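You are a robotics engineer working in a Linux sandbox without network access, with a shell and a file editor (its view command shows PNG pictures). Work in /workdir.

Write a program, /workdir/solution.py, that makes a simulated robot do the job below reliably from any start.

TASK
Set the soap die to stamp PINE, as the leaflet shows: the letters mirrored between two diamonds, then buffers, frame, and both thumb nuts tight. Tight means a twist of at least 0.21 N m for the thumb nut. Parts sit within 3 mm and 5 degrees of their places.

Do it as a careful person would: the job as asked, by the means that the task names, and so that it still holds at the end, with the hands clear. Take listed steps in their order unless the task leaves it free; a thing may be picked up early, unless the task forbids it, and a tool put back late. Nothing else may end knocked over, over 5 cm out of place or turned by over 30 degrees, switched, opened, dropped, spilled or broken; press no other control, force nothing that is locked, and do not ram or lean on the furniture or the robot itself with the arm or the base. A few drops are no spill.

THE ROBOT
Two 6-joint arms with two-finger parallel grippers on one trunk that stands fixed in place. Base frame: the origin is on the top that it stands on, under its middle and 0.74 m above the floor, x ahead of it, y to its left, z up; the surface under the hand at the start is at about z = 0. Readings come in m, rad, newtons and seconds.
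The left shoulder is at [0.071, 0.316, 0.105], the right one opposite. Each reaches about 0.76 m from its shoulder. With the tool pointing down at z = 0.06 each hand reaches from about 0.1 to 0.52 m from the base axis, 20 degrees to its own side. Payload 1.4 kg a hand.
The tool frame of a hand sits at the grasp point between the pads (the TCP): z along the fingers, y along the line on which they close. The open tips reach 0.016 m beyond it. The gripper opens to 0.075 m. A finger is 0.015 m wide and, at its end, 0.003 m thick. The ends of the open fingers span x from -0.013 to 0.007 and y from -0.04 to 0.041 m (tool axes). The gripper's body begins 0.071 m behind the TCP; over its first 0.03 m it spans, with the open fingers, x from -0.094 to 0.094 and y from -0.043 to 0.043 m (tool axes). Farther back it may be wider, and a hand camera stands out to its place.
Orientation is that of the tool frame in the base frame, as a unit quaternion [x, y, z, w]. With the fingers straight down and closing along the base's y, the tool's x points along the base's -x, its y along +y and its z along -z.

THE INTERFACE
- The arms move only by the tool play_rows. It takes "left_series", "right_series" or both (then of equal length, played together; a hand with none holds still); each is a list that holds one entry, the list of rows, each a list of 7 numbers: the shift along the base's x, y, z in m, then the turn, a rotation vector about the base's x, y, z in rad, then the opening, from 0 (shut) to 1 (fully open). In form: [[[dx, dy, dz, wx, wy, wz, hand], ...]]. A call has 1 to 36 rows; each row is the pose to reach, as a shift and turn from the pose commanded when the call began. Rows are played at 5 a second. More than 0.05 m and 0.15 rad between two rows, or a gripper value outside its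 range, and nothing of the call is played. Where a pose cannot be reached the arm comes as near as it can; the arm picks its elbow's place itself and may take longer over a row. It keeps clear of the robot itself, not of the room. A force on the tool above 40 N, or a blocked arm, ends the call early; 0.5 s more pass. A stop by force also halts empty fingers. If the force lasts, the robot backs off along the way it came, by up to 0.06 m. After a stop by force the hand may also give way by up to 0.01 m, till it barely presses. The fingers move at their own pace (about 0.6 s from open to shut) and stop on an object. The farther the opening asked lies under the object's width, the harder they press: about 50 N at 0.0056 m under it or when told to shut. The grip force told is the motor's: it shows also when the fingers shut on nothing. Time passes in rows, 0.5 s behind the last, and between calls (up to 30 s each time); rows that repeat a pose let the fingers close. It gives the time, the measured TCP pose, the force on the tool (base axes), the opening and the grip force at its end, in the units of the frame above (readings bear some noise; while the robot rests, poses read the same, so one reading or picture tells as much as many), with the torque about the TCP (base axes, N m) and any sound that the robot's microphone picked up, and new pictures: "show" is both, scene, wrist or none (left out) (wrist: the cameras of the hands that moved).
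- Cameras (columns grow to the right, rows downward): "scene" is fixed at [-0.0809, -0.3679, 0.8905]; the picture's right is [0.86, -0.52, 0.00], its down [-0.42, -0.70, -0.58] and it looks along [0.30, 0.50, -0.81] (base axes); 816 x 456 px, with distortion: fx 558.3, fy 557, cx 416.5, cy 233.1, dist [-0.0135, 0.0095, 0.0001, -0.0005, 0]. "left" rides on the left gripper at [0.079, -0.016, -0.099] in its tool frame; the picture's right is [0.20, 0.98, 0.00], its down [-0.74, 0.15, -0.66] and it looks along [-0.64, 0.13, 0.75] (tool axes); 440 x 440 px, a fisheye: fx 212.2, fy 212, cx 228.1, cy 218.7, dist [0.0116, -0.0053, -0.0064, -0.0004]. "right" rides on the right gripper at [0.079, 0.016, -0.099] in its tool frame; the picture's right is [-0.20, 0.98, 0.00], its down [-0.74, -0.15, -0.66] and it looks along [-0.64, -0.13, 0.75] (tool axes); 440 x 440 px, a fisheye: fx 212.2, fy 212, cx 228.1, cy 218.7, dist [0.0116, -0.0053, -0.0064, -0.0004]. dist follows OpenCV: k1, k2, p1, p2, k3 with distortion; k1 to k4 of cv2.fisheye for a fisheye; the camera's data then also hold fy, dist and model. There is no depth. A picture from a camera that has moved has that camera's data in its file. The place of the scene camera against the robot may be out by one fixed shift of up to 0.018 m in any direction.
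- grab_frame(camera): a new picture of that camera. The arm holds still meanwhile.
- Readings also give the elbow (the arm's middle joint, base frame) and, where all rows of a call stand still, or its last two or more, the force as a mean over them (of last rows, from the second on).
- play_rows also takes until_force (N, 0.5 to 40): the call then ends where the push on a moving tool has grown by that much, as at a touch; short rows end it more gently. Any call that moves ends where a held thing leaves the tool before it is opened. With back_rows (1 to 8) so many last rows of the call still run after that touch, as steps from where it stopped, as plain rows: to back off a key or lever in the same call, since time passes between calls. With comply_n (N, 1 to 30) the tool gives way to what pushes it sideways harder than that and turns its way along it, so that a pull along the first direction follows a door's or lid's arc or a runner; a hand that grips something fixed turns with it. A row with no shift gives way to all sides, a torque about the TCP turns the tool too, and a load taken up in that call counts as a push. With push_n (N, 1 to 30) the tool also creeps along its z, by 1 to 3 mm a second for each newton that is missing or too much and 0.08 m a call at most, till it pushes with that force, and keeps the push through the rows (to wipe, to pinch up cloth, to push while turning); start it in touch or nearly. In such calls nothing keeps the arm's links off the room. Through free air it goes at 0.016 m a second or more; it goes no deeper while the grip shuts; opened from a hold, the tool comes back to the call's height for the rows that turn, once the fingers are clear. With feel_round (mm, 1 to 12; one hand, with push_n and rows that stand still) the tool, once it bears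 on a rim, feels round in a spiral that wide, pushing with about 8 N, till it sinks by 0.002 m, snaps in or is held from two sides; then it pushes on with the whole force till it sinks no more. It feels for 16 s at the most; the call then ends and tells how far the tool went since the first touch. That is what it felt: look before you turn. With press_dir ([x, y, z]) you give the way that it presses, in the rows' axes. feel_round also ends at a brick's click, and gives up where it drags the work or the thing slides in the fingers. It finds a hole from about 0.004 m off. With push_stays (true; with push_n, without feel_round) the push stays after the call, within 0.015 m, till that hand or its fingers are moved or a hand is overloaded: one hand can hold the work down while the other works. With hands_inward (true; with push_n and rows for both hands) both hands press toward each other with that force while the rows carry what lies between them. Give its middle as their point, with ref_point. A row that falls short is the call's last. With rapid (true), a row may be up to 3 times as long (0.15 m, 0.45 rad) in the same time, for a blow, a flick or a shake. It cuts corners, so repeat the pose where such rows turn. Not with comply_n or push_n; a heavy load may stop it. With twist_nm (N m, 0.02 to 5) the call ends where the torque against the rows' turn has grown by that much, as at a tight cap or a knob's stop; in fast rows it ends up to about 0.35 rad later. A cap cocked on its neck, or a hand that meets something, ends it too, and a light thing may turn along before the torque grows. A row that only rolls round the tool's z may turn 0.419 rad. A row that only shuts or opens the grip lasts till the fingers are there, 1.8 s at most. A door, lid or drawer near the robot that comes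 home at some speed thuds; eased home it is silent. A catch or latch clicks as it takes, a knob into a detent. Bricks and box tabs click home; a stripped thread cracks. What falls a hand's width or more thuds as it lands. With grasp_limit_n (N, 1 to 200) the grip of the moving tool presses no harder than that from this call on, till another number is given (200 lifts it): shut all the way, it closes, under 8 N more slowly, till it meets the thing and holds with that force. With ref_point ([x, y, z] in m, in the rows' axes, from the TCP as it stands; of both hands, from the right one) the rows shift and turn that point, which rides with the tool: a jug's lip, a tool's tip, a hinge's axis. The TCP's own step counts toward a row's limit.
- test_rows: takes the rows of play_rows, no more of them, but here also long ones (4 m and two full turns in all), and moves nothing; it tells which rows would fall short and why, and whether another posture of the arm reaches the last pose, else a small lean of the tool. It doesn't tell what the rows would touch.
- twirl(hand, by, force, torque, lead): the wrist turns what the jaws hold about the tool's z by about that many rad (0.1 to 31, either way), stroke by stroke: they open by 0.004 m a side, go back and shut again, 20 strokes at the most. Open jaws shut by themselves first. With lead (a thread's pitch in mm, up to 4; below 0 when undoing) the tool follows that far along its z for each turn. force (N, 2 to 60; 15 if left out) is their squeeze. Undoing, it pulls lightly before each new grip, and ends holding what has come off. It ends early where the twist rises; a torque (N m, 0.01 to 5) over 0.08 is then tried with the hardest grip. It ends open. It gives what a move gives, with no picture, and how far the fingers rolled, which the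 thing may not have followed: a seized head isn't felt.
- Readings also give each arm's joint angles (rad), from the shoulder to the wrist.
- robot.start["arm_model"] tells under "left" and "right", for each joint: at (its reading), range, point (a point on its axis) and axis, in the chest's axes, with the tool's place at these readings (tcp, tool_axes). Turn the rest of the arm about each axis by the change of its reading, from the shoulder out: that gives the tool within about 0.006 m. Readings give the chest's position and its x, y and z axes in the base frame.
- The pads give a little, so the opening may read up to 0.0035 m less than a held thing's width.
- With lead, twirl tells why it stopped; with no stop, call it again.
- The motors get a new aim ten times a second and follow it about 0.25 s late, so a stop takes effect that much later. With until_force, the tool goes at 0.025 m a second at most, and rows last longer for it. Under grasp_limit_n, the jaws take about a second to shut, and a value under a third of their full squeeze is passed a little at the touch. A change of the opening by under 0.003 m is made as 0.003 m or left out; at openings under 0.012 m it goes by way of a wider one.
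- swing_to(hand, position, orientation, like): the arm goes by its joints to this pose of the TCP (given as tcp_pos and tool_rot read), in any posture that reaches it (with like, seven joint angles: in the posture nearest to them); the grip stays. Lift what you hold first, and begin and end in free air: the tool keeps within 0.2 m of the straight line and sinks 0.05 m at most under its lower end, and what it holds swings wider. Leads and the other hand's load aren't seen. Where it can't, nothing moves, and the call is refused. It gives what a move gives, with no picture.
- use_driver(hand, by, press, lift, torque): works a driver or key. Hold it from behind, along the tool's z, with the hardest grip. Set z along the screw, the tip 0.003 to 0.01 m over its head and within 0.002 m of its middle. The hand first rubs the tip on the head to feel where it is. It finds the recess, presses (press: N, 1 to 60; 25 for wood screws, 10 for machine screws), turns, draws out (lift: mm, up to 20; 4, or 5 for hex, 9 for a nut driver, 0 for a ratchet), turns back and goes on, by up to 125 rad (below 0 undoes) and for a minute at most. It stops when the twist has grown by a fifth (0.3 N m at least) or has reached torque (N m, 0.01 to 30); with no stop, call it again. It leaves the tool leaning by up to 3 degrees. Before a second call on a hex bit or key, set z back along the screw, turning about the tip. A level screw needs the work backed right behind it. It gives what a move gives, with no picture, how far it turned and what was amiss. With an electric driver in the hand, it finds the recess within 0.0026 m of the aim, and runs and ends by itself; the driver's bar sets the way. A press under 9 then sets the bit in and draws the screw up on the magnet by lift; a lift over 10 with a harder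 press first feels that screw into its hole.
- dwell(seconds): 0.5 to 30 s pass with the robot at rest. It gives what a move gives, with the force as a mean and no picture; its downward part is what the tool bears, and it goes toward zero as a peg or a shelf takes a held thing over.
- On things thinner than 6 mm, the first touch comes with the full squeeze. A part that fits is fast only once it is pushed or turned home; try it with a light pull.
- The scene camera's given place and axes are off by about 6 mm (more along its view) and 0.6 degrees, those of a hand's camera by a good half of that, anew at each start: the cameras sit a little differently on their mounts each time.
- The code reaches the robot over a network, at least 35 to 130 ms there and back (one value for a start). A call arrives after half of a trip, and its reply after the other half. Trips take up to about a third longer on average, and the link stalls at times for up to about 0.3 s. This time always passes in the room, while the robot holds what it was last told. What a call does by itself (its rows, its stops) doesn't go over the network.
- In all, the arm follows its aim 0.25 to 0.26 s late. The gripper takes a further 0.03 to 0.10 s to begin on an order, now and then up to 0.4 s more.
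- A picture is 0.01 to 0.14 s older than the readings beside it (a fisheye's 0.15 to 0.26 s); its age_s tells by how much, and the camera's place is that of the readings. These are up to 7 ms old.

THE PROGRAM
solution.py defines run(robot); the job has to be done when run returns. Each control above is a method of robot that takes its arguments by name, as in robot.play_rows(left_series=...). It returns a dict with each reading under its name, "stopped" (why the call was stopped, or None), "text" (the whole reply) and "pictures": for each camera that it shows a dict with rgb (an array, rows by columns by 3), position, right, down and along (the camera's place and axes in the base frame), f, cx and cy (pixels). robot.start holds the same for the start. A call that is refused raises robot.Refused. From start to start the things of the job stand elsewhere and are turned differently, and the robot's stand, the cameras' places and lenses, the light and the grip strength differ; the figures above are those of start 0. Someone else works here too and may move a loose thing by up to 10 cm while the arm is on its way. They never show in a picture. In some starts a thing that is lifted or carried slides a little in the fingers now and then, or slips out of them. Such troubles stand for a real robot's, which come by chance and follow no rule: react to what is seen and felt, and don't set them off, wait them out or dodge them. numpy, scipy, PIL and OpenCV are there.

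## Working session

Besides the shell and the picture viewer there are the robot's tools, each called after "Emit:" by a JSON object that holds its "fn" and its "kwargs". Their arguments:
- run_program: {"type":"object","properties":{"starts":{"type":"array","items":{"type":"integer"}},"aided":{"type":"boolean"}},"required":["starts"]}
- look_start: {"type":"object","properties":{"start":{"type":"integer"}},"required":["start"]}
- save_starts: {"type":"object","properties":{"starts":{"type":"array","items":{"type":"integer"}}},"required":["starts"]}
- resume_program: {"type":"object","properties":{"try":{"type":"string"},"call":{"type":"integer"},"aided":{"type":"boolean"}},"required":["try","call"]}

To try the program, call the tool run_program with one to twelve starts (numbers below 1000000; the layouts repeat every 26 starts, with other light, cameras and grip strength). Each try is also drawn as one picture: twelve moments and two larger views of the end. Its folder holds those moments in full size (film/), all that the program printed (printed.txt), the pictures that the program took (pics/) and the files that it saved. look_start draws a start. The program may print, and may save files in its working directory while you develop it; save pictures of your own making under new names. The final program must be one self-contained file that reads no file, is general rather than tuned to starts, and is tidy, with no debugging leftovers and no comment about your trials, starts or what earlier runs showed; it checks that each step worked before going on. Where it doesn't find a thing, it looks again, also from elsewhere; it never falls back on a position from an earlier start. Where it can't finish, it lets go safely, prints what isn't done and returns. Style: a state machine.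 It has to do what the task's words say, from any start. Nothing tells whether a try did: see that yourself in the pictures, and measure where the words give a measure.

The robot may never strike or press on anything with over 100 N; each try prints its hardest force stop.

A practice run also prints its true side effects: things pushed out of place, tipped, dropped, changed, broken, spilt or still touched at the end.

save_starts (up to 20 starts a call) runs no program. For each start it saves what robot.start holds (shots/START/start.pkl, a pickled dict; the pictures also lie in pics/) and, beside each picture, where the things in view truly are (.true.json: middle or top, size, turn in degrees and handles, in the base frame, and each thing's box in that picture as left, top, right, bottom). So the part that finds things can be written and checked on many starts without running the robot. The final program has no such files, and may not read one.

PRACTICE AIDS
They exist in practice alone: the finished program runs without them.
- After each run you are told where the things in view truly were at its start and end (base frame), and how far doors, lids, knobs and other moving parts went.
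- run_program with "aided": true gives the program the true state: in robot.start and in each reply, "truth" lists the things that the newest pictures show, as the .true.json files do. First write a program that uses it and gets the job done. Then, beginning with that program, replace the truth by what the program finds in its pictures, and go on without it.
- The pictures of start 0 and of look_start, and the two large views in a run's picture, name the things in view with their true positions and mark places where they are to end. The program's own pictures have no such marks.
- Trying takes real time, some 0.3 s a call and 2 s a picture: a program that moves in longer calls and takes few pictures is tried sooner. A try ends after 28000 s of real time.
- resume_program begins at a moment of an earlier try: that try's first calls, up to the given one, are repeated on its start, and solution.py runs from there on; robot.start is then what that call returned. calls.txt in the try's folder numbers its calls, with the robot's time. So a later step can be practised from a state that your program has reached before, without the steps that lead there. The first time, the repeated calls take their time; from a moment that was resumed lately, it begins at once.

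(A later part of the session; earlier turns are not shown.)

```bash
cd /workdir && cat src/60_finding.py
```

```text
# ---------------------------------------------------------------- finding things

FALLEN = 45 * DEG


def patches(view, mask, z, least):
    """The patches of a pixel mask, laid on the level z: middle, heading, length, width and points of each."""
    _, labels, stats, _ = cv2.connectedComponentsWithStats((mask & (view.clear > 0)).astype(np.uint8))
    for label in np.nonzero(stats[:, cv2.CC_STAT_AREA] >= least)[0]:
        if label == 0:
            continue
        points = view.ground(np.argwhere(labels == label)[:, ::-1], z)
        if np.linalg.norm(points - view.eye, axis=1).max() > 0.75:
            continue
        middle, sides, turn = cv2.minAreaRect(points[:, :2].astype(np.float32))
        turn = turn * DEG + (np.pi / 2 if sides[1] > sides[0] else 0)
        yield flat(*middle, z, turn), max(sides), min(sides), points


def best_fit(fits):
    return max(fits, key=lambda found: found.support * min(found.count, 150), default=None)


def find_die(view):
    """The die, from its red stripe."""
    red, green, blue = np.moveaxis(view.colour, -1, 0)
    stripe = (red > 1.6 * green) & (red > 90) & (green < 1.5 * blue + 8)
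    return best_fit(fit(DIE, T @ flat(yaw=turn) @ flat(y=-STRIPE_Y, z=-DIE_TOP), [view], LOOSE, reaches=(8, 5, 3, 2, 2))
                    for T, length, width, _ in patches(view, stripe, DIE_HEIGHT, 60)
                    if 0.135 < length < 0.19 and width < 0.016 for turn in (0, np.pi))


def find_frame(view, levels=(0.019,)):
    """The frame, from its blue paint, which is looked for at about these heights."""
    red, green, blue = np.moveaxis(view.colour, -1, 0)
    paint = (blue > 1.4 * red + 8) & (blue > 1.15 * green)
    return best_fit(fit(FRAME, shifted(T, -FRAME.half * Z), [view], LOOSE, reaches=(8, 5, 3, 2, 2))
                    for z in levels for T, length, width, _ in patches(view, paint, z, 250)
                    if 0.205 < length < 0.28 and 0.04 < width < 0.085)


def wood_mask(view):
    red, _, blue = np.moveaxis(view.colour, -1, 0)
    return cv2.morphologyEx((blue < 0.52 * red).astype(np.uint8), cv2.MORPH_CLOSE, np.ones((7, 7), np.uint8)) > 0


def find_tray(view):
    return best_fit(fit(TRAY, shifted(T, -TRAY.half * Z) @ flat(yaw=turn), [view], LOOSE, reaches=(10, 6, 3, 2, 2))
                    for T, length, width, _ in patches(view, wood_mask(view), 0.012, 2000)
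                    if 0.205 < length < 0.26 and 0.187 < width < 0.235 for turn in (0, np.pi / 2))


def find_board(view):
    return best_fit(fit(BOARD, shifted(T, -BOARD.half * Z), [view], spread((15, 15, 1), (0.5, 0.5, 6)),
                        reaches=(12, 8, 5, 3, 2))
                    for T, length, width, _ in patches(view, wood_mask(view), 0.008, 600)
                    if 0.205 < length < 0.275 and 0.038 < width < 0.085)


def cell_grid(corner, cell, counts, z):
    return np.dstack([corner + cell * np.moveaxis(np.indices(counts), 0, -1), np.full(counts, z)])


def find_leaflet(views, die):
    """The leaflet, from the line behind the die at which the table gives way to its bluer paper."""
    corner, cell = np.array([-0.45, 0]), 0.01
    cells = apply(die, cell_grid(corner, cell, (91, 41), -DIE_TOP))
    red, _, blue = np.moveaxis([view.sample(view.colour, view.project(cells)) for view in views], -1, 0)
    near = [view.sees(cells) & (np.linalg.norm(cells - view.eye, axis=-1) < 0.6) for view in views]
    seen = (red > 100) & (red < 250) & near
    blueness = np.ma.array(np.clip(blue / (red + 1), 0.65, 0.92), mask=~seen).mean(0).filled(np.nan)
    guesses = np.mgrid[-0.16:0.16:17j, 0.07:0.3:47j, -26:26:27j].reshape(3, -1).T
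    feet = pose(rot(guesses[:, 2:] * DEG * Z), guesses * [1, 1, 0])
    strip = np.mgrid[-0.2:0.2:21j, 0.005:0.025:3j].reshape(2, -1)

    def along(strip):
        places = feet[:, :2, :2] @ strip + feet[:, :2, 3:] - corner[:, None]
        return blueness[tuple(np.round(places[:, k] / cell).astype(int).clip(0, blueness.shape[k] - 1) for k in (0, 1))]

    foot = feet[np.argmax(np.nan_to_num(along(strip) - along(strip * [[1], [-1]])).mean(1))]
    leaning = die @ foot @ pose(rot(-LEAFLET_LEAN * X), (0, -0.015, -DIE_TOP))
    return Body(LEAFLET, leaning @ flat(0, *LEAFLET.half[1:]))


def glyph_templates(turns=36, reach=18):
    """Each glyph on its plate at each turn, one sample a millimetre, and where the plate lies."""
    x, y = np.meshgrid(np.arange(-reach, reach + 1), np.arange(-reach, reach + 1))
    templates, plates = [], []
    for turn in np.arange(turns) * 2 * np.pi / turns:
        R = rot(Z * turn)[:2, :2]
        plates.append((np.abs(np.dstack([x, y]) @ R) < (10, 14)).all(-1).ravel())
        for outlines in GLYPHS.values():
            fine = np.zeros((4 * len(x),) * 2, np.float32)
            cv2.fillPoly(fine, [np.round((np.array(c) @ R.T + reach) * 4 + 1.5).astype(np.int32) for c in outlines], 1)
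            drawn = cv2.GaussianBlur(cv2.resize(fine, x.shape, interpolation=cv2.INTER_AREA), (0, 0), 1.0).ravel()
            templates.append(unit((drawn - drawn[plates[-1]].mean()) * plates[-1]))
    return np.array(templates, np.float32), np.array(plates, np.float32)


GLYPH_TEMPLATES, GLYPH_PLATES = glyph_templates()


def level_grid(middle, half, z, step=MM):
    along = np.arange(-half, half + step / 2, step)
    x, y = np.meshgrid(middle[0] + along, middle[1] + along)
    return np.dstack([x, y, np.full_like(x, z)])


def read_glyph(view, middle, z):
    """The glyph that matches best near a place on the level z: how well, its block's shape and pose."""
    patch = view.sample(view.colour, view.project(level_grid(middle, 0.025, z)))[..., 1]
    windows = np.lib.stride_tricks.sliding_window_view(patch, (37, 37)).reshape(-1, 37 * 37)
    variance = (windows ** 2) @ GLYPH_PLATES.T - (windows @ GLYPH_PLATES.T) ** 2 / GLYPH_PLATES.sum(1)
    match = windows @ GLYPH_TEMPLATES.T / np.sqrt(np.repeat(variance, len(GLYPHS), 1) + 2e4)
    row, column, turn, glyph = np.unravel_index(np.argmax(match), (15, 15, len(GLYPH_PLATES), len(GLYPHS)))
    T = flat(middle[0] + (column - 7) * MM, middle[1] + (row - 7) * MM, z - BLOCK_HALF[2],
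             turn * 2 * np.pi / len(GLYPH_PLATES))
    return match.max(), list(BLOCKS.values())[glyph], T


def is_black(colours):
    return (colours[..., 0] < 85) & (colours[..., 1] > 0.7 * colours[..., 0] - 8)


def glyph_places(view, middle, half, z):
    """Places on the level z where the picture has yellow amid black."""
    grid = level_grid(middle, half, z, 2 * MM)
    pixels = view.project(grid)
    colours, clear = view.sample(view.colour, pixels), view.sample(view.clear, pixels, cv2.INTER_NEAREST) > 0
    red, green, _ = np.moveaxis(colours, -1, 0)
    black = cv2.blur((clear & is_black(colours)).astype(np.float32), (13, 13))
    yellow = cv2.blur((clear & (green > 95) & (green > 0.76 * red)).astype(np.float32), (9, 9))
    score = cv2.GaussianBlur(np.minimum(black, 0.3) * np.minimum(yellow, 0.5), (0, 0), 2.5)
    return grid[(score > 0.02) & (score == cv2.dilate(score, np.ones((9, 9))))]


def rubber_mask(view):
    red, green, _ = np.moveaxis(view.colour, -1, 0)
    return (red > 2.9 * green) & (red > 50)


def brass_mask(view):
    smooth = cv2.GaussianBlur(view.colour, (0, 0), 0.8)
    red, green, _ = np.moveaxis(smooth, -1, 0)
    return (smooth @ CONTRASTS[BRASS] > 4 + 0.1 * red) & (red > 0.98 * green) & (red > 50)


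def surfaces(shape):
    """The heights on which a loose part may stand: the table's and that of its own stand."""
    return np.array([0, {BUFFER: 0.008, NUT: 0.008, FRAME: 0.014}.get(shape, TRAY_FLOOR)])


def face_up(shape, T):
    """A buffer is the same either way up."""
    return T @ np.diag([1, -1, -1, 1]) if shape is BUFFER and T[2, 2] < 0 else T


def fit_level(shape, T, height, views, blockers=()):
    return fit(shape, upright(T, height), views, spread((5, 5, 0.4), (0.4, 0.4, 6)), blockers, (5, 3, 2, 2))


def set_down(shape, found, views, blockers):
    """The fit of a part that stands level on a surface, where the pictures bear that out."""
    heights = surfaces(shape) + shape.half[2]
    height = heights[np.argmin(np.abs(heights - found.T[2, 3]))]
    if lean(found.T) < 12 * DEG and abs(height - found.T[2, 3]) < 4 * MM:
        level = fit_level(shape, found.T, height, views, blockers)
        if level.support > found.support - 0.06:
            return level
    return found


def hole_miss(view, T):
    """How much of a nut's hole is not dark where this pose has it. The hole tells the hub's side from the head's."""
    face = np.sign(unit(view.eye - T[:3, 3]) @ T[:3, 2]) * NUT.half[2]
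    hole, rim = (view.sample(view.colour, view.project(apply(T, np.c_[circle(radius), np.full(24, face)])))[:, 0]
                 for radius in (0.003, 0.0058))
    return np.mean(hole > 0.55 * np.median(rim))


def fit_round(shape, place, views, blockers=()):
    """A round part near a place, whichever way it lies: upright, leaning, on its side or upside down."""
    ways = [(0, 0)] + [(40, k * 45) for k in range(8)] + [(90, k * 30) for k in range(6)]
    if shape is NUT:
        ways += [(180 - tip, turn + 180) for tip, turn in ways]
    fits, merits = [], []
    for tip, turn in ways:
        guess = pose(rot(Z * turn * DEG) @ rot(Y * tip * DEG), place)
        fits.append(fit(shape, guess, views, spread((7, 7, 4), 15), blockers, (7, 4, 2, 2)))
        miss = np.mean([hole_miss(view, fits[-1].T) for view in views]) if shape is NUT else 0
        merits.append(fits[-1].support - 0.2 * miss)
        if merits[0] > 0.72 and lean(fits[0].T) < 8 * DEG:
            break
    best = fits[np.argmax(merits)]
    best.T = face_up(shape, best.T)
    return set_down(shape, best, views, blockers)


def fit_leaning(shape, T, views, blockers=()):
    """A block or the frame near a pose, level or leaning a little."""
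    tip = (8 if shape is FRAME else 22) * DEG
    guesses = [T] + [moved(T, (0, 0, 0, *(tip * way), 0)) for way in circle(1, corners=8)]
    fits = [fit(shape, guess, views, spread(7, 10), blockers, (8, 5, 3, 2, 2)) for guess in guesses]
    return set_down(shape, max(fits, key=lambda found: found.support), views, blockers)


def colour_mask(view, shape):
    return (rubber_mask if shape is BUFFER else brass_mask)(view).astype(np.uint8)


def has_colour(view, shape, T):
    """Whether a round part has its colour on the face or the side that it turns to the camera."""
    facing = np.round(unit(view.eye - T[:3, 3]) @ T[:3, 2])
    ring = apply(T, np.c_[circle(0.7 * shape.half[0]), np.full(24, facing * shape.half[2])])
    shown = view.sample(colour_mask(view, shape), view.project(ring), cv2.INTER_NEAREST)[view.sees(ring)]
    return len(shown) > 8 and shown.mean() > (0.7 if facing else 0.5)


def round_places(view, shape, z=0.012):
    """Where the picture has patches of a round part's colour and size, if its middle is at the height z."""
    mask = cv2.morphologyEx(colour_mask(view, shape), cv2.MORPH_OPEN, np.ones((2, 2), np.uint8)) > 0
    return [shifted(T, -0.006 * Z)[:3, 3] for T, length, width, _ in patches(view, mask, z + 0.006, 30)
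            if 1.1 < length / shape.half[0] < 3.8 and width > 0.009]


def round_guesses(views, shape, near):
    """Where a round part may be that two views show near a place: at that place's height, or where both agree."""
    places = [place for view in views for place in round_places(view, shape, near[2])]
    yield min(places, key=lambda place: np.linalg.norm(place - near), default=near)
    pairs = [pair for z in np.arange(0.008, 0.06, 0.006)
             for pair in itertools.product(*(round_places(view, shape, z) for view in views))]
    if pairs:
        misses = [4 * np.linalg.norm(first - second) + np.linalg.norm(first - near) for first, second in pairs]
        yield np.mean(pairs[np.argmin(misses)], 0)


def find_blocks(view, middle, half):
    """The type blocks that stand upright in a square round a place."""
    blocks = []
    for place in glyph_places(view, middle, half, 0.032):
        match, shape, T = read_glyph(view, place, 0.032)
        if match > 0.78:
            found = fit(shape, T, [view], spread((5, 5, 6), (3, 3, 6)), reaches=(4, 3, 2, 2))
            if found.good(0.47, 60):
                blocks.append(Body(shape, found.T, sure=False))
    return blocks


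def bare_places(view, middle, half):
    """Where a square round a place has solid patches of brass, as a block shows that has fallen over."""
    grid = level_grid(middle, half, 0.028, 2 * MM)
    brass = view.sample(colour_mask(view, NUT) & view.clear, view.project(grid), cv2.INTER_NEAREST)
    depth = cv2.GaussianBlur(cv2.distanceTransform(np.pad(brass, 1), cv2.DIST_L2, 5)[1:-1, 1:-1], (0, 0), 1)
    return grid[(depth > 3.4) & (depth == cv2.dilate(depth, np.ones((9, 9))))]


def plate_evidence(view, T, blockers):
    """How strongly a view speaks for, or against, a block's black plate being where this pose has it."""
    points = apply(T, PLATE)
    weight = np.clip(unit(view.eye - points) @ T[:3, 2] - 0.1, 0, 0.3) * view.sees(points, blockers)
    return 10 * np.mean(weight * (is_black(view.sample(view.colour, view.project(points))) - 0.08))


def brass_middle(views, near, blockers):
    """The point near a place, outside the known things, at which views agree on brass; and in how many it is solid."""
    grid = np.array([level_grid(near, 0.02, z, 2 * MM) for z in np.arange(0.018, 0.057, 0.002)])
    depths = np.array([view.sample(cv2.distanceTransform(colour_mask(view, NUT), cv2.DIST_L2, 5), view.project(grid))
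                       for view in views]).reshape(len(views), -1)
    points = grid.reshape(-1, 3)
    score = np.minimum(depths, 12).sum(0) * np.all([body.distance(points) > 4 * MM for body in blockers], 0)
    return points[score >= 0.85 * score.max()].mean(0), np.sum(depths[:, np.argmax(score)] > 4)


def fit_fallen(shape, T, brass, views, blockers):
    """A block near a pose, whichever way it lies: first its bare body, then the side that has the glyph."""
    x, y, z = brass
    bodies = [(fit(cuboid, flat(x, y, max(z - cuboid.half[2] / 2, cuboid.half[2]), yaw), views,
                   spread((5, 5, 7), 12), blockers, (8, 5, 3, 2)), turn)
              for cuboid, turn in CUBOIDS for yaw in np.arange(6) * 30 * DEG]
    body, turn = max(bodies, key=lambda pair: pair[0].support)
    fits = [fit(shape, body.T @ turn @ side @ way, views, spread(2, 3), blockers, (4, 2, 2))
            for side in turned(*np.outer((0, 90, 180, 270), Y)) for way in turned(0 * Z, 180 * Z)]
    fits.append(fit_leaning(shape, T, views, blockers))
    return max(fits, key=lambda found: found.support + sum(plate_evidence(view, found.T, blockers) for view in views))


def shows_table(view, points):
    """Which of these points have the colour of bare table."""
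    red, green, blue = np.moveaxis(view.sample(view.colour, view.project(points)), -1, 0)
    return ((red > 70) & (np.abs(green / (red + 1) - 0.93) < 0.07) & (np.abs(blue / (red + 1) - 0.7) < 0.17)
            & (np.linalg.norm(points - view.eye, axis=-1) < 0.5))
```

```bash
cd /workdir && cat src/75_grasps.py
```

```text
# ---------------------------------------------------------------- planning grasps

TIP = 0.016
TURNS = np.arange(24) * 15 * DEG
ALL_LEANS, QUARTER_TURNS = np.arange(-180, 180, 7.5), np.outer((0, 90, 180, 270), Z)
PICK_SPARE, RELEASE_SPARE, LAYING_GAP, HEADROOM = 0.02, 0.008, 0.003, 0.02
SEAT_WEIGHT, RELAY_COST, COST_MARGIN = 2, 3, 6
NEAR, FAR = 0.28, 0.44
# Points of the hand, and how far each has to stay from the axis of the arm's foot.
FOOT_GUARDS = (((0.087, 0.019, -0.109), 0.077), ((-0.034, 0, -0.055), 0.135))
# The gripper's body in the tool's axes, with some room to spare.
PALM = Body(Shape('palm', np.array([0.096, 0.045, 0.035]), None), flat(z=-0.1))


@dataclass(eq=False)
class Holds:
    """Ways to hold a shape: the tool's pose in the shape's axes, the width between the pads, and a cost."""
    T: np.ndarray
    width: np.ndarray
    cost: np.ndarray


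def make_holds(half, anchors, ways, leans, depths):
    """The tips reach beyond an anchor by a depth; the tool leans about the line on which the fingers close."""
    holds = list(itertools.product(anchors, turned(*ways), leans, depths))
    T = np.array([shifted(way, anchor * X) @ pose(rot(Y * lean * DEG)) @ hand_down((TIP - depth) * Z, 0)
                  for anchor, way, lean, depth in holds])
    cost = np.array([(anchor / 0.03) ** 2 + (depths[0] - depth) / 0.006 for anchor, _, _, depth in holds])
    return Holds(T, np.round(2 * np.abs(T[:, :3, 1]) @ half, 4), cost + 1 - np.abs(T[:, 1, 1]))


def frame_holds(rail_y=0.02175, rail_width=0.0105, rail_cost=30):
    """Across the whole frame, or, as a last choice, by one of its long rails."""
    across = make_holds(FRAME.half, (0, 0.02, -0.02, 0.04, -0.04, 0.055, -0.055), [0 * Z, 180 * Z],
                        np.arange(-37.5, 38, 7.5), (0.007, 0.002, -0.001))
    sides = np.repeat((0, -1, 1), len(across.T))
    return Holds(shifted(np.tile(across.T, (3, 1, 1)), np.outer(sides, rail_y * Y)),
                 np.where(sides, rail_width, across.width[0]), np.tile(across.cost, 3) + rail_cost * np.abs(sides))


def nut_holds():
    """From the hub's side the fingers only just reach the head, so there they go a little farther across it."""
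    holds = make_holds(NUT.half, [0], [0 * Z], ALL_LEANS, (0.0025, -0.0005))
    across, _, along = holds.T[:, :3, 2].T
    holds.T = shifted(holds.T, np.outer(0.008 * across * along.clip(0), X))
    return holds


HOLDS = {BUFFER: make_holds(BUFFER.half, [0], [0 * Z, 90 * X], ALL_LEANS, (0.004, 0.001)),
         NUT: nut_holds(),
         LUMP: make_holds(LUMP.half, (0, 0.004, -0.004), QUARTER_TURNS, (0, 15, -15, 30, -30),
                          np.arange(14, -5, -2) * MM),
         FRAME: frame_holds(),
         **dict.fromkeys(BLOCKS.values(), make_holds(BLOCK_HALF, [0], QUARTER_TURNS, ALL_LEANS, [0.002]))}
UPRIGHT = turned(0 * Z)
# How far a part may be tipped when it is let go, so that it still falls back: on a face, and on a narrow rim.
TIPS, SLIGHT_TIPS = (turned(0 * Z, tip * X, -tip * X, tip * Y, -tip * Y) for tip in (25, 10))
ON_ITS_SIDE = {**dict.fromkeys((BUFFER, NUT), (turned(90 * Y), SLIGHT_TIPS)),
               **dict.fromkeys(BLOCKS.values(), (turned(90 * X, -90 * X, 90 * Y, -90 * Y), TIPS))}


def symmetries(shape):
    """The turns that make no difference to a part."""
    turns = pose(rot(TURNS[:None if shape.round else 1, None] * Z))
    return np.vstack([turns, turns @ turned(180 * X)]) if shape is BUFFER else turns


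def resting(shape, T):
    """The poses, moved up or down till the part touches the table."""
    up = np.abs(T[..., 2, :3])
    reach = shape.half[0] * np.hypot(up[..., 0], up[..., 1]) if shape.round else up[..., :2] @ shape.half[:2]
    return shifted(T, (reach + shape.half[2] * up[..., 2] - T[..., 2, 3])[..., None] * Z)


def hand_points(opening):
    """Points on the fingers and on the gripper's body."""
    sections = np.array(FINGER_SECTIONS[::-1]).T
    fingers = []
    for z in (TIP, 0.008, 0, -0.012, -0.03, -0.056):
        x0, x1, thick = (np.interp(z, sections[0], values) for values in sections[1:])
        fingers += [(x, side * (opening / 2 + y), z) for x in (x0 - 2 * MM, (x0 + x1) / 2, x1)
                    for side in (-1, 1) for y in (0, thick)]
    return np.vstack([fingers, PALM.place + PALM.shape.half * np.mgrid[-1:1:7j, -1:1:4j, 1:2].reshape(3, -1).T])


def clearance(tools, opening, obstacles):
    """The least distances from the hand, at each tool pose, to the obstacles' sides and to the table."""
    points = hand_points(opening) @ np.swapaxes(tools[:, :3, :3], 1, 2) + tools[:, None, :3, 3]
    room = np.full(len(tools), 0.02)
    for body in obstacles:
        near = body.distance(tools[:, :3, 3]) < 0.15
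        if near.any():
            corners = (body.corners - tools[near, None, :3, 3]) @ tools[near, :3, :3]
            room[near] = np.min([room[near], body.distance(points[near]).min(1), PALM.distance(corners).min(1)], 0)
    return room, points[..., 2].min(1)


def foot_room(arm, tools):
    """How much nearer to the arm's own foot the hand could come, from each tool pose."""
    mirror = np.array([1, np.sign(arm.given_mount[1, 3]), 1])
    return np.min([arm.radius(tools[:, :3, :3] @ (mirror * point) + tools[:, :3, 3]) - least
                   for point, least in FOOT_GUARDS], 0)


def tool_costs(arm, tools, opening, obstacles, headroom):
    """How awkward each tool pose is for the arm: infinite where it is out of reach or in the way of things."""
    cost = np.full(len(tools), np.inf)
    tilt, inward = np.arccos(np.clip(-tools[:, 2, 2], -1, 1)), foot_room(arm, tools)
    wrist = arm.radius(tools[:, :3, 3] - 0.2 * tools[:, :3, 2])
    live = np.nonzero((tilt < 46 * DEG) & (inward > -0.015) & (wrist < 0.56))[0]
    if len(live):
        room, height = clearance(tools[live], opening, obstacles)
        keep = (room > 0.7 * MM) & (height > 0.7 * MM)
        live, room = live[keep], room[keep]
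    if len(live):
        q, reached = arm.solve(tools[live])
        live, room, q = live[reached], room[reached], q[reached]
    if len(live):
        awkward = ((tilt[live] / (20 * DEG)) ** 2 + (q[:, 5] / (95 * DEG)) ** 4 + np.maximum(0, 1 - room / 0.005)
                   + np.maximum(0, 1.5 - inward[live] / 0.008) ** 2
                   + np.maximum(0, (EASY_ELBOW_BEND + 4 * DEG - q[:, 2]) / (3 * DEG)) ** 2)
        cost[live] = np.where(arm.solve(shifted(tools[live], headroom * Z))[1], awkward, np.inf)
    return cost


def hold_costs(arm, places, holds, obstacles, spare, wanted=True, headroom=HEADROOM):
    """The cost of each wanted hold (rows) at each pose of the part (columns), with the fingers open by spare."""
    cost = np.full((len(holds.T), len(places)), np.inf)
    for width in np.unique(holds.width):
        rows = (holds.width == width) & wanted
        tools = (places[None] @ holds.T[rows, None]).reshape(-1, 4, 4)
        costs = tool_costs(arm, tools, min(width + spare, FULL_OPENING), obstacles, headroom)
        for barred in arm.barred:
            costs[np.linalg.norm((tools - barred)[:, :3] * [0.05, 0.05, 0.05, 1], axis=(1, 2)) < 0.02] = np.inf
        cost[rows] = costs.reshape(-1, len(places))
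    return cost + holds.cost[:, None] / 2


@dataclass(eq=False)
class Move:
    """One arm takes a part from a pose to a goal: to its seat, or to a place from which it is better taken.
    There it is let go, and comes to lie at the pose rest."""
    cost: float
    arm: Arm
    start: np.ndarray
    hold: np.ndarray
    width: float
    goal: np.ndarray
    rest: np.ndarray = None

    @property
    def final(self):
        return self.rest is None


@dataclass(eq=False)
class Stage:
    """Goals for a part, how it rests at each, and the cost from there to the end for each arm and hold."""
    goals: np.ndarray
    rests: np.ndarray
    costs: dict


def promising(costs, margin):
    """For each arm in {arm: costs}, which holds come within a margin of the best of all."""
    least = min(cost.min() for cost in costs.values())
    return {arm: cost.min(1) < min(least + margin, np.inf) for arm, cost in costs.items()}


def lays(shape, places, attitudes, tips):
    """Poses in which to let a part go just over the table, level or tipped a little, and how it then rests."""
    rests = resting(shape, (places[:, None] @ attitudes).reshape(-1, 4, 4))
    goals = resting(shape, (places[:, None, None] @ tips @ attitudes[:, None]).reshape(-1, 4, 4))
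    return shifted(goals, LAYING_GAP * Z), rests


class Planner:
    """Finds the next move that brings a part to its seat most easily, by way of the table where need be."""

    def __init__(self, scene, body, step):
        self.scene, self.body, self.shape, self.arms = scene, body, body.shape, scene.rig.arms
        self.relay_cost, self.headroom = RELAY_COST * 2 ** step.relays, max(step.rim + 0.01, HEADROOM)
        self.holds, self.obstacles = HOLDS[self.shape], scene.obstacles(without=body)
        self.starts = body.T @ symmetries(self.shape)
        self.seats = step.seat(scene.die.T) @ symmetries(self.shape)[:len(TURNS)]
        self.picks = {arm: self.costs(arm, self.starts, PICK_SPARE) for arm in self.arms}

    def costs(self, arm, places, *options):
        return hold_costs(arm, places, self.holds, self.obstacles, *options)

    def cheapest(self, stage):
        moves = []
        for arm, costs in stage.costs.items():
            total = self.picks[arm].min(1)[:, None] + costs
            hold, goal = np.unravel_index(np.argmin(total), total.shape)
            rest = None if stage.rests is None else stage.rests[goal]
            moves.append(Move(total.min(), arm, self.starts[np.argmin(self.picks[arm][hold])], self.holds.T[hold],
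                              self.holds.width[hold], stage.goals[goal], rest))
        return min(moves, key=lambda move: move.cost)

    def relay(self, after, places, attitudes, tips, wanted, margin=COST_MARGIN):
        """The stage before another one, at which the part is set on the table with one of the wanted holds."""
        goals, rests = lays(self.shape, places, attitudes, tips)
        onward = promising(after.costs, COST_MARGIN)
        later = np.min([self.costs(arm, rests, PICK_SPARE, onward[arm]) + after.costs[arm].min(1)[:, None]
                        for arm in self.arms], (0, 1))
        if self.shape.round and attitudes is UPRIGHT:
            later = np.repeat(later.reshape(-1, len(TURNS)).min(1), len(TURNS))
        later = (later[:, None] + self.relay_cost + 2 * (lean(tips) > 0)).ravel()
        keep = later < later.min() + margin
        keep[np.argmin(later)] = True
        return Stage(goals[keep], np.repeat(rests, len(tips), 0)[keep],
                     {arm: self.costs(arm, goals[keep], RELEASE_SPARE, wanted[arm]) + later[keep] for arm in self.arms})

    def as_it_lies(self, places, wanted):
        """The stage at which the part is set on the table just as it lies, to get it out of a tight corner."""
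        goals, rests = lays(self.shape, places, pose(self.body.T[None, :3, :3]), UPRIGHT)
        return Stage(goals, rests, {arm: self.costs(arm, goals, RELEASE_SPARE, wanted[arm]) for arm in self.arms})

    def fetch(self):
        """The move for a lump, round which the fingers also have to close without meeting anything else."""
        for arm in self.arms:
            self.picks[arm] += self.costs(arm, self.starts, -LUMP.half[0])
        places = handy_places(self.scene, self.scene.free_places(LUMP), NEAR)
        best = self.cheapest(self.as_it_lies(places, promising(self.picks, COST_MARGIN))) if len(places) else None
        return best if best and np.isfinite(best.cost) else None

    def move(self):
        if self.shape is LUMP:
            return self.fetch()
        straight = self.holds.T[:, 2, 2] < -0.999 if self.shape is NUT else True
        costs = {arm: self.costs(arm, self.seats, RELEASE_SPARE, straight, self.headroom) for arm in self.arms}
        seat = Stage(self.seats, None, {arm: SEAT_WEIGHT * cost for arm, cost in costs.items()})
        best = self.cheapest(seat)
        if self.shape in BLOCKS.values() and lean(self.body.T) > FALLEN:
            # Its glyph can only be read once it stands upright.
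            best.cost = np.inf
        if best.cost < self.relay_cost + min(cost.min() for cost in seat.costs.values()):
            return best
        for stage in self.relays(seat):
            best = min(best, self.cheapest(stage), key=lambda move: move.cost)
            if np.isfinite(best.cost):
                break
        return best if np.isfinite(best.cost) else None

    def relays(self, seat):
        """Stages on the table, the handiest first: upright near the arms or farther out, on a side, as it lies."""
        free, takes = self.scene.free_places(self.shape, self.body), promising(self.picks, 3 * COST_MARGIN)
        if not len(free) or not any(take.any() for take in takes.values()):
            return
        near, tips = handy_places(self.scene, free, NEAR), TIPS if lean(self.body.T) > 20 * DEG else UPRIGHT
        yield self.relay(seat, near, UPRIGHT, tips, takes)
        yield self.relay(seat, handy_places(self.scene, free, FAR), UPRIGHT, tips, takes, np.inf)
        if self.shape in ON_ITS_SIDE:
            upright_stage = self.relay(seat, near, UPRIGHT, TIPS, dict.fromkeys(self.arms, True))
            yield self.relay(upright_stage, near, *ON_ITS_SIDE[self.shape], takes)
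        yield self.as_it_lies(near, takes)


def plan_put_down(scene, carried):
    """The easiest move that puts a held part on the table, or None."""
    arm, shape = carried.arm, carried.shape
    free, hold = scene.free_places(shape), Holds(inv(carried.T)[None], np.array([carried.width]), np.zeros(1))
    ways = ((UPRIGHT, UPRIGHT), (UPRIGHT, TIPS), ON_ITS_SIDE.get(shape, (UPRIGHT, TIPS)),
            (pose(carried.body.T[None, :3, :3]), UPRIGHT)) if len(free) else ()
    for (attitudes, tips), radius in itertools.product(ways, (NEAR, FAR)):
        goals, rests = lays(shape, handy_places(scene, free, radius), attitudes, tips)
        costs = hold_costs(arm, goals, hold, scene.obstacles(), RELEASE_SPARE)[0]
        best = np.argmin(costs)
        if np.isfinite(costs[best]):
            return Move(costs[best], arm, carried.body.T, hold.T[0], carried.width, goals[best],
                        rests[best // len(tips)])


def handy_places(scene, places, radius):
    """Of the free places, those at a few spots that lie at about this radius from one arm or from both."""
    spots, chosen = np.unique(places[:, :3, 3], axis=0), []
    left, right = (np.maximum(np.abs(arm.radius(spots) - radius) - 0.05, 0) for arm in scene.rig.arms)
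    for trouble, count in ((left + right, 4), (left, 7), (right, 10)):
        for spot in spots[np.argsort(trouble + 0.1 * np.linalg.norm(spots - scene.die.place, axis=1))]:
            if len(chosen) < count and all(np.linalg.norm(spot - other) > 0.03 for other in chosen):
                chosen.append(spot)
    return places[(places[:, None, :3, 3] == np.reshape(chosen, (-1, 3))).all(-1).any(-1)]


class Search:
    """Guesses at how far a seat lies from where it was seen; each miss rules out those that would have fitted."""

    def __init__(self, shape, axes):
        reach = 0 if shape.round else STUD_X if shape is FRAME else shape.half[0]
        self.ends = np.outer((-1, 1), reach * axes[:, 0])
        scatter = np.random.default_rng(0).standard_t(4, (1500, 6))
        self.guesses = scatter * [0.8 * MM, 0.8 * MM, 0, 0, 0, 0.25 * DEG if shape is FRAME else 0]
        self.guesses[0] = 0
        self.weights = np.ones(len(self.guesses))

    def fits(self, tried):
        """For each guess (columns), how likely a part at each tried offset (rows) is to go in."""
        off = tried[:, None] - self.guesses
        worst = np.max([np.linalg.norm((off[..., :3] + np.cross(off[..., 3:] * Z, end))[..., :2], axis=-1)
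                        for end in self.ends], 0)
        return 1 / (1 + (worst / (1.1 * MM)) ** 4)

    def best(self):
        return self.guesses[np.argmax(self.fits(self.guesses[:300]) @ self.weights)]

    def missed(self, tried):
        self.weights *= 1 - 0.85 * self.fits(tried[None])[0]
```

```bash
cd /workdir && cat src/80_scene.py src/30_view.py
```

```text
# ---------------------------------------------------------------- knowing the scene

LANDMARKS = ((DIE, find_die, DIE_TOP), (FRAME, find_frame, 0.017), (TRAY, find_tray, 0.006))
PEG_PLACES = (-0.084, -0.028, 0.028, 0.084)
LEAFLET_GAP = 0.065


class Scene:
    """What is known of the things on the table, and the overviews it is known from."""

    def __init__(self, rig):
        self.rig = rig
        self.calibration = Calibration(rig.arms)
        self.views = [View(arm, rig.reply['pictures'][arm.side]) for arm in rig.arms]
        self.marks = {}
        self.board = self.leaflet = None
        self.loose, self.seated, self.phantoms, self.clutter = [], [], [], []

    @property
    def die(self):
        return self.marks[DIE]

    @property
    def studs(self):
        return [Body(STUD, self.die.T @ flat(x, 0, DIE_TOP + STUD.half[2])) for x in (-STUD_X, STUD_X)]

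    def nearest_arm(self, place):
        return min(self.rig.arms, key=lambda arm: arm.radius(place))

    def obstacles(self, without=None):
        bodies = [self.die, self.leaflet] + self.studs + self.loose + self.seated
        if TRAY in self.marks:
            bodies.append(self.marks[TRAY])
        if FRAME in self.marks:
            bodies += [Body(bar, upright(self.marks[FRAME].T, bar.half[2]) @ flat(x)) for bar, x in REST_BARS]
        if self.board:
            bodies += [self.board] + [Body(PEG, self.board.T @ flat(x, 0, 0.004)) for x in PEG_PLACES]
        return [body for body in bodies if body is not without]

    def blockers(self):
        return [body for body in self.obstacles() if body.sure]

    def home(self, shape):
        """Where parts of a shape are kept, if that is known."""
        stand = self.board if shape.round else self.marks.get(FRAME if shape is FRAME else TRAY)
        return stand.place if stand else None

    def before_leaflet(self, place):
        """The place, drawn forward if the hand could not be over it for the leaflet."""
        foot = upright(self.leaflet.T @ flat(0, *-LEAFLET.half[1:]), 0)
        x, y, z = apply(inv(foot), place)
        return apply(foot, (x, min(y, max(0, 2 * (abs(x) - LEAFLET.half[0] - LEAFLET_GAP)) - LEAFLET_GAP), z))

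    def overview(self, arm):
        self.views.append(self.rig.look(arm))
        return self.views[-1]

    def learn_cameras(self):
        for arm in self.rig.arms:
            views = [view for view in self.views if view.arm is arm]
            arm.white = table_white(views)
            self.calibration.tips[arm] = views[0], find_finger_tips(views)
        self.calibrate()
        for view in self.views:
            view.forget_pixels()

    def calibrate(self, rounds=3):
        self.calibration.solve(rounds)
        for view in self.views:
            view.update()

    def find_landmarks(self, views):
        """Looks for the die, the frame and the tray, and learns the arms' errors from them."""
        for shape, find, height in LANDMARKS:
            sightings = [(view, found) for view in views for found in [find(view)] if found and found.good(0.6, 100)]
            sightings.sort(key=lambda sighting: -sighting[1].support ** 3 * sighting[1].count)
            seen = [inv(view.camera) @ found.T for view, found in sightings]
            for (view, _), in_camera in zip(sightings, seen):
                T = view.camera @ in_camera
                mark = self.marks.setdefault(shape, Body(shape, upright(T, height)))
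                quarters = np.round(wrap(heading(mark.T) - heading(T)) / (np.pi / 2))
                found = fit(shape, T @ flat(yaw=quarters * np.pi / 2), [view], LOOSE, reaches=(5, 3, 2))
                if found.good(0.6, 90) and np.linalg.norm(found.T[:3, 3] - mark.place) < 0.05:
                    self.calibration.add(view, mark, found)
                    self.calibrate(2)

    def sight_landmarks(self, view):
        """Learns the arm's errors from the landmarks in a view, and tells which those are."""
        seen = []
        for shape, mark in self.marks.items():
            if np.linalg.norm(view.eye - mark.place) < 0.45:
                found = fit(shape, mark.T, [view], LOOSE, (), (10, 6, 3, 2, 2))
                if found.good(0.62, 90):
                    self.calibration.add(view, mark, found)
                    seen.append(mark)
        self.calibrate(1)
        return seen

    def die_in(self, view, blockers=()):
        """The die's pose as this view has it, which is the one to aim at from here."""
        found = fit(DIE, self.die.T, [view], spread((4, 4, 0.15), (0.08, 0.08, 1.5)),
                    self.studs + self.seated + list(blockers), (5, 3, 2, 2))
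        return found.T if found.good(0.5, 40) else self.die.T

    def note(self, body):
        """Keeps a sighting of a loose part, in place of what was thought to lie there."""
        known = self.seated + ([] if body.sure else self.phantoms)
        if any(other.shape is body.shape and np.linalg.norm(body.place - other.place) < 0.012 for other in known):
            return
        if self.leaflet.hides(self.die.place + 0.1 * Z, body.place):
            return
        same = [other for other in self.loose if np.linalg.norm((body.place - other.place)[:2]) < 0.018
                or (other.shape is body.shape is FRAME)]
        if body.sure or not same:
            self.loose = [other for other in self.loose if other not in same] + [body]

    def forget(self, body):
        self.loose = [other for other in self.loose if other is not body]

    def weed(self, view):
        """Forgets the loose parts that a view should show and does not."""
        for body in self.loose:
            if body.sure and np.linalg.norm(body.place - view.eye) < 0.3:
                found = fit(body.shape, body.T, [view], spread((3, 3, 1), 2), self.obstacles(without=body), (5, 3, 2))
                if found.count > 50 and found.support < 0.33:
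                    self.forget(body)

    def scan(self, view, shapes):
        """Notes the loose parts of these shapes that a view shows."""
        if any(shape in BLOCKS.values() for shape in shapes):
            for body in find_blocks(view, view.ahead, 0.16):
                if np.linalg.norm(body.place - view.eye) < 0.33:
                    self.note(self.stood_in_tray(body, view))
        if FRAME in shapes:
            found = find_frame(view, (0.019, 0.038, 0.057))
            if found and found.good(0.6, 100):
                self.note(Body(FRAME, set_down(FRAME, found, [view], ()).T))
        for shape in {BUFFER, NUT} & set(shapes):
            others = [self.leaflet] + [body for body in self.obstacles() if body.shape in BLOCKS.values()]
            for place in round_places(view, shape):
                hidden = any(body.hides(view.eye, place, 4 * MM) for body in others)
                if np.linalg.norm(place - view.eye) < 0.5 and not hidden:
                    found = fit_round(shape, place, [view])
                    if found.good(0.55, 40) and -0.002 < found.T[2, 3] < 0.07 and has_colour(view, shape, found.T):
                        self.note(Body(shape, found.T, sure=False))

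    def scan_fallen(self, view, shape):
        """Notes bare brass that no known part accounts for, as a block of this shape that has fallen over."""
        brass = [body for body in self.loose + self.seated if body.shape not in (BUFFER, FRAME)]
        for place in bare_places(view, view.ahead, 0.16):
            ray = place - view.eye
            if np.linalg.norm(ray) < 0.3 and not any(body.hides(view.eye, place + 0.3 * ray, 4 * MM) for body in brass):
                self.note(Body(shape, pose(rot(90 * DEG * Y), place - 0.012 * Z), sure=False))

    def stood_in_tray(self, block, view):
        """A block that is seen standing within the tray is on the tray's floor, which settles its pose."""
        tray = self.marks.get(TRAY)
        if tray and tray.distance(block.place * [1, 1, 0] + tray.place * Z) < 0:
            found = fit_level(block.shape, block.T, TRAY_FLOOR + BLOCK_HALF[2], [view])
            if found.good(0.55, 60):
                return Body(block.shape, found.T)
        return block

    def find_stands(self, views):
        """Looks for the tray and the peg board, which may have been moved."""
        tray = best_fit(found for found in map(find_tray, views) if found and found.good(0.6, 100))
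        if tray:
            self.marks[TRAY] = Body(TRAY, upright(tray.T, TRAY.half[2]))
        board = best_fit(found for found in map(find_board, views) if found and found.good(0.6, 100)
                         and all(body.distance(found.T[:3, 3]) > 0.02 for body in self.marks.values()))
        if board:
            self.board = Body(BOARD, upright(board.T, BOARD.half[2]))

    def free_places(self, shape, without=None):
        """Upright poses on the table at which a part and the fingers round it are clear of everything."""
        corner, cell = np.array([0.0, -0.6]), 0.01
        cells = cell_grid(corner, cell, (56, 121), 0.0)
        free = np.any([shows_table(view, cells) & view.sees(cells) for view in self.views], 0)
        free &= (self.leaflet.distance(cells) > 0.04) & ~self.leaflet.hides(self.die.place, cells)
        free &= np.min([np.linalg.norm(cells, axis=-1)] + [arm.radius(cells) for arm in self.rig.arms], 0) > 0.12
        for body in self.obstacles(without) + self.clutter:
            free &= body.distance(cells + min(body.place[2], 0.03) * Z) > 0.004
        room = cell * cv2.distanceTransform(np.pad(free, 1).astype(np.uint8), cv2.DIST_L2, 5)[1:-1, 1:-1]
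        spots = cells[::2, ::2][room[::2, ::2] > 0.046] + shape.half * Z
        places = pose(np.tile(rot(TURNS[:, None] * Z), (len(spots), 1, 1)), np.repeat(spots, len(TURNS), 0))
        along = np.linspace(-1, 1, 7)[:, None] * (shape.half[0] - shape.half[1]).clip(0)
        index = np.round((places[:, None, :2, 3] + along * places[:, None, :2, 0] - corner) / cell).astype(int)
        index = index.clip(0, np.array(room.shape) - 1)
        return places[room[index[..., 0], index[..., 1]].min(1) > 0.042]


# ---------------------------------------------------------------- pictures

FINGER_SECTIONS = ((0.0165, -0.005, 0.007, 0.003), (-0.012, -0.020, 0.012, 0.008),
                   (-0.056, -0.040, 0.018, 0.024), (-0.075, -0.040, 0.018, 0.024))
FINGER_TIPS = np.array([[0.0043, -0.039, 0.0153], [0.0043, 0.039, 0.0153]])
TABLE_COLOUR = np.array([220.0, 208.0, 168.0])


class View:
    """One picture of a hand camera, with the arm's state when it was taken."""

    def __init__(self, arm, picture):
        arm.read_picture(picture)
        self.arm, self.raw = arm, picture['rgb']
        self.focal = np.array([picture['f'], picture['fy']])
        self.centre = np.array([picture['cx'], picture['cy']])
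        self.distortion = np.array(picture['dist'])
        self.q, self.play, self.opening = arm.q.copy(), arm.play, arm.opening
        self.load = arm.load(self.q)
        self._colour = self._clear = None
        self.update()

    def update(self):
        self.tool = self.arm.tool_at(self.q, self.play, load=self.load)
        self.camera = self.tool @ self.arm.mount()
        self.eye = self.camera[:3, 3]

    def _bend(self, angle):
        return 1 + np.polyval(np.r_[self.distortion[::-1], 0], angle ** 2)

    def project_local(self, points):
        radius = np.hypot(points[..., 0], points[..., 1]) + 1e-12
        angle = np.arctan2(radius, points[..., 2])
        return points[..., :2] * (angle * self._bend(angle) / radius)[..., None] * self.focal + self.centre

    def project(self, points):
        return self.project_local(apply(inv(self.camera), points))

    def rays_local(self, pixels):
        plane = (np.asarray(pixels, float) - self.centre) / self.focal
        radius = np.linalg.norm(plane, axis=-1, keepdims=True) + 1e-12
        angle = radius
        for _ in range(6):
            angle = radius / self._bend(angle)
        return np.concatenate([plane * np.sin(angle) / radius, np.cos(angle)], -1)

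    def ground(self, pixels, z):
        """Where the rays of these pixels meet the level z."""
        rays = self.rays_local(pixels) @ self.camera[:3, :3].T
        return self.eye + rays * (z - self.eye[2]) / np.minimum(rays[..., 2:], -1e-3)

    @property
    def ahead(self):
        """The place, a block's height over the table, on which the picture's open part is centred."""
        return self.ground(self.centre + (0, -25), 0.03)

    @property
    def colour(self):
        """The picture with the camera's colour cast taken out, so that the table has its usual colour."""
        if self._colour is None:
            self._colour = (self.raw * (TABLE_COLOUR / self.arm.white)).astype(np.float32)
        return self._colour

    @property
    def clear(self):
        """Which pixels lie inside the lens's circle and beside the hand."""
        if self._clear is None:
            rows, columns = np.indices(self.raw.shape[:2])
            rays = self.rays_local(np.dstack([columns, rows])[::4, ::4])
            in_tool = rays @ self.arm.mount()[:3, :3].T
            free = (rays[..., 2] > np.cos(62 * DEG)) & (np.arctan2(-in_tool[..., 0], in_tool[..., 2]) < 60 * DEG)
            mask = cv2.resize(free.astype(np.uint8), rows.shape[::-1], interpolation=cv2.INTER_NEAREST)
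            for side in (-1, 1):
                rings = [[(x, side * (self.opening / 2 + y), z) for x in (x0, x1) for y in (0, thick)]
                         for z, x0, x1, thick in FINGER_SECTIONS]
                for a, b in zip(rings, rings[1:]):
                    corners = self.project_local(apply(inv(self.arm.mount()), np.array(a + b)))
                    cv2.fillConvexPoly(mask, cv2.convexHull(np.round(corners).astype(np.int32)), 0)
            self._clear = cv2.erode(mask, np.ones((5, 5), np.uint8), borderValue=0)
        return self._clear

    def sample(self, image, pixels, how=cv2.INTER_LINEAR):
        grid = pixels.astype(np.float32).reshape(-1, pixels.shape[-2], 2)
        return cv2.remap(image, grid, None, how).reshape(pixels.shape[:-1] + image.shape[2:])

    def sees(self, points, blockers=()):
        """Which of these points are in the picture, hidden neither by the hand nor by a blocking body."""
        seen = self.sample(self.clear, self.project(points), cv2.INTER_NEAREST) > 0
        for body in blockers:
            seen &= ~body.hides(self.eye, points)
        return seen

    def forget_pixels(self):
        self._colour = self._clear = None
```

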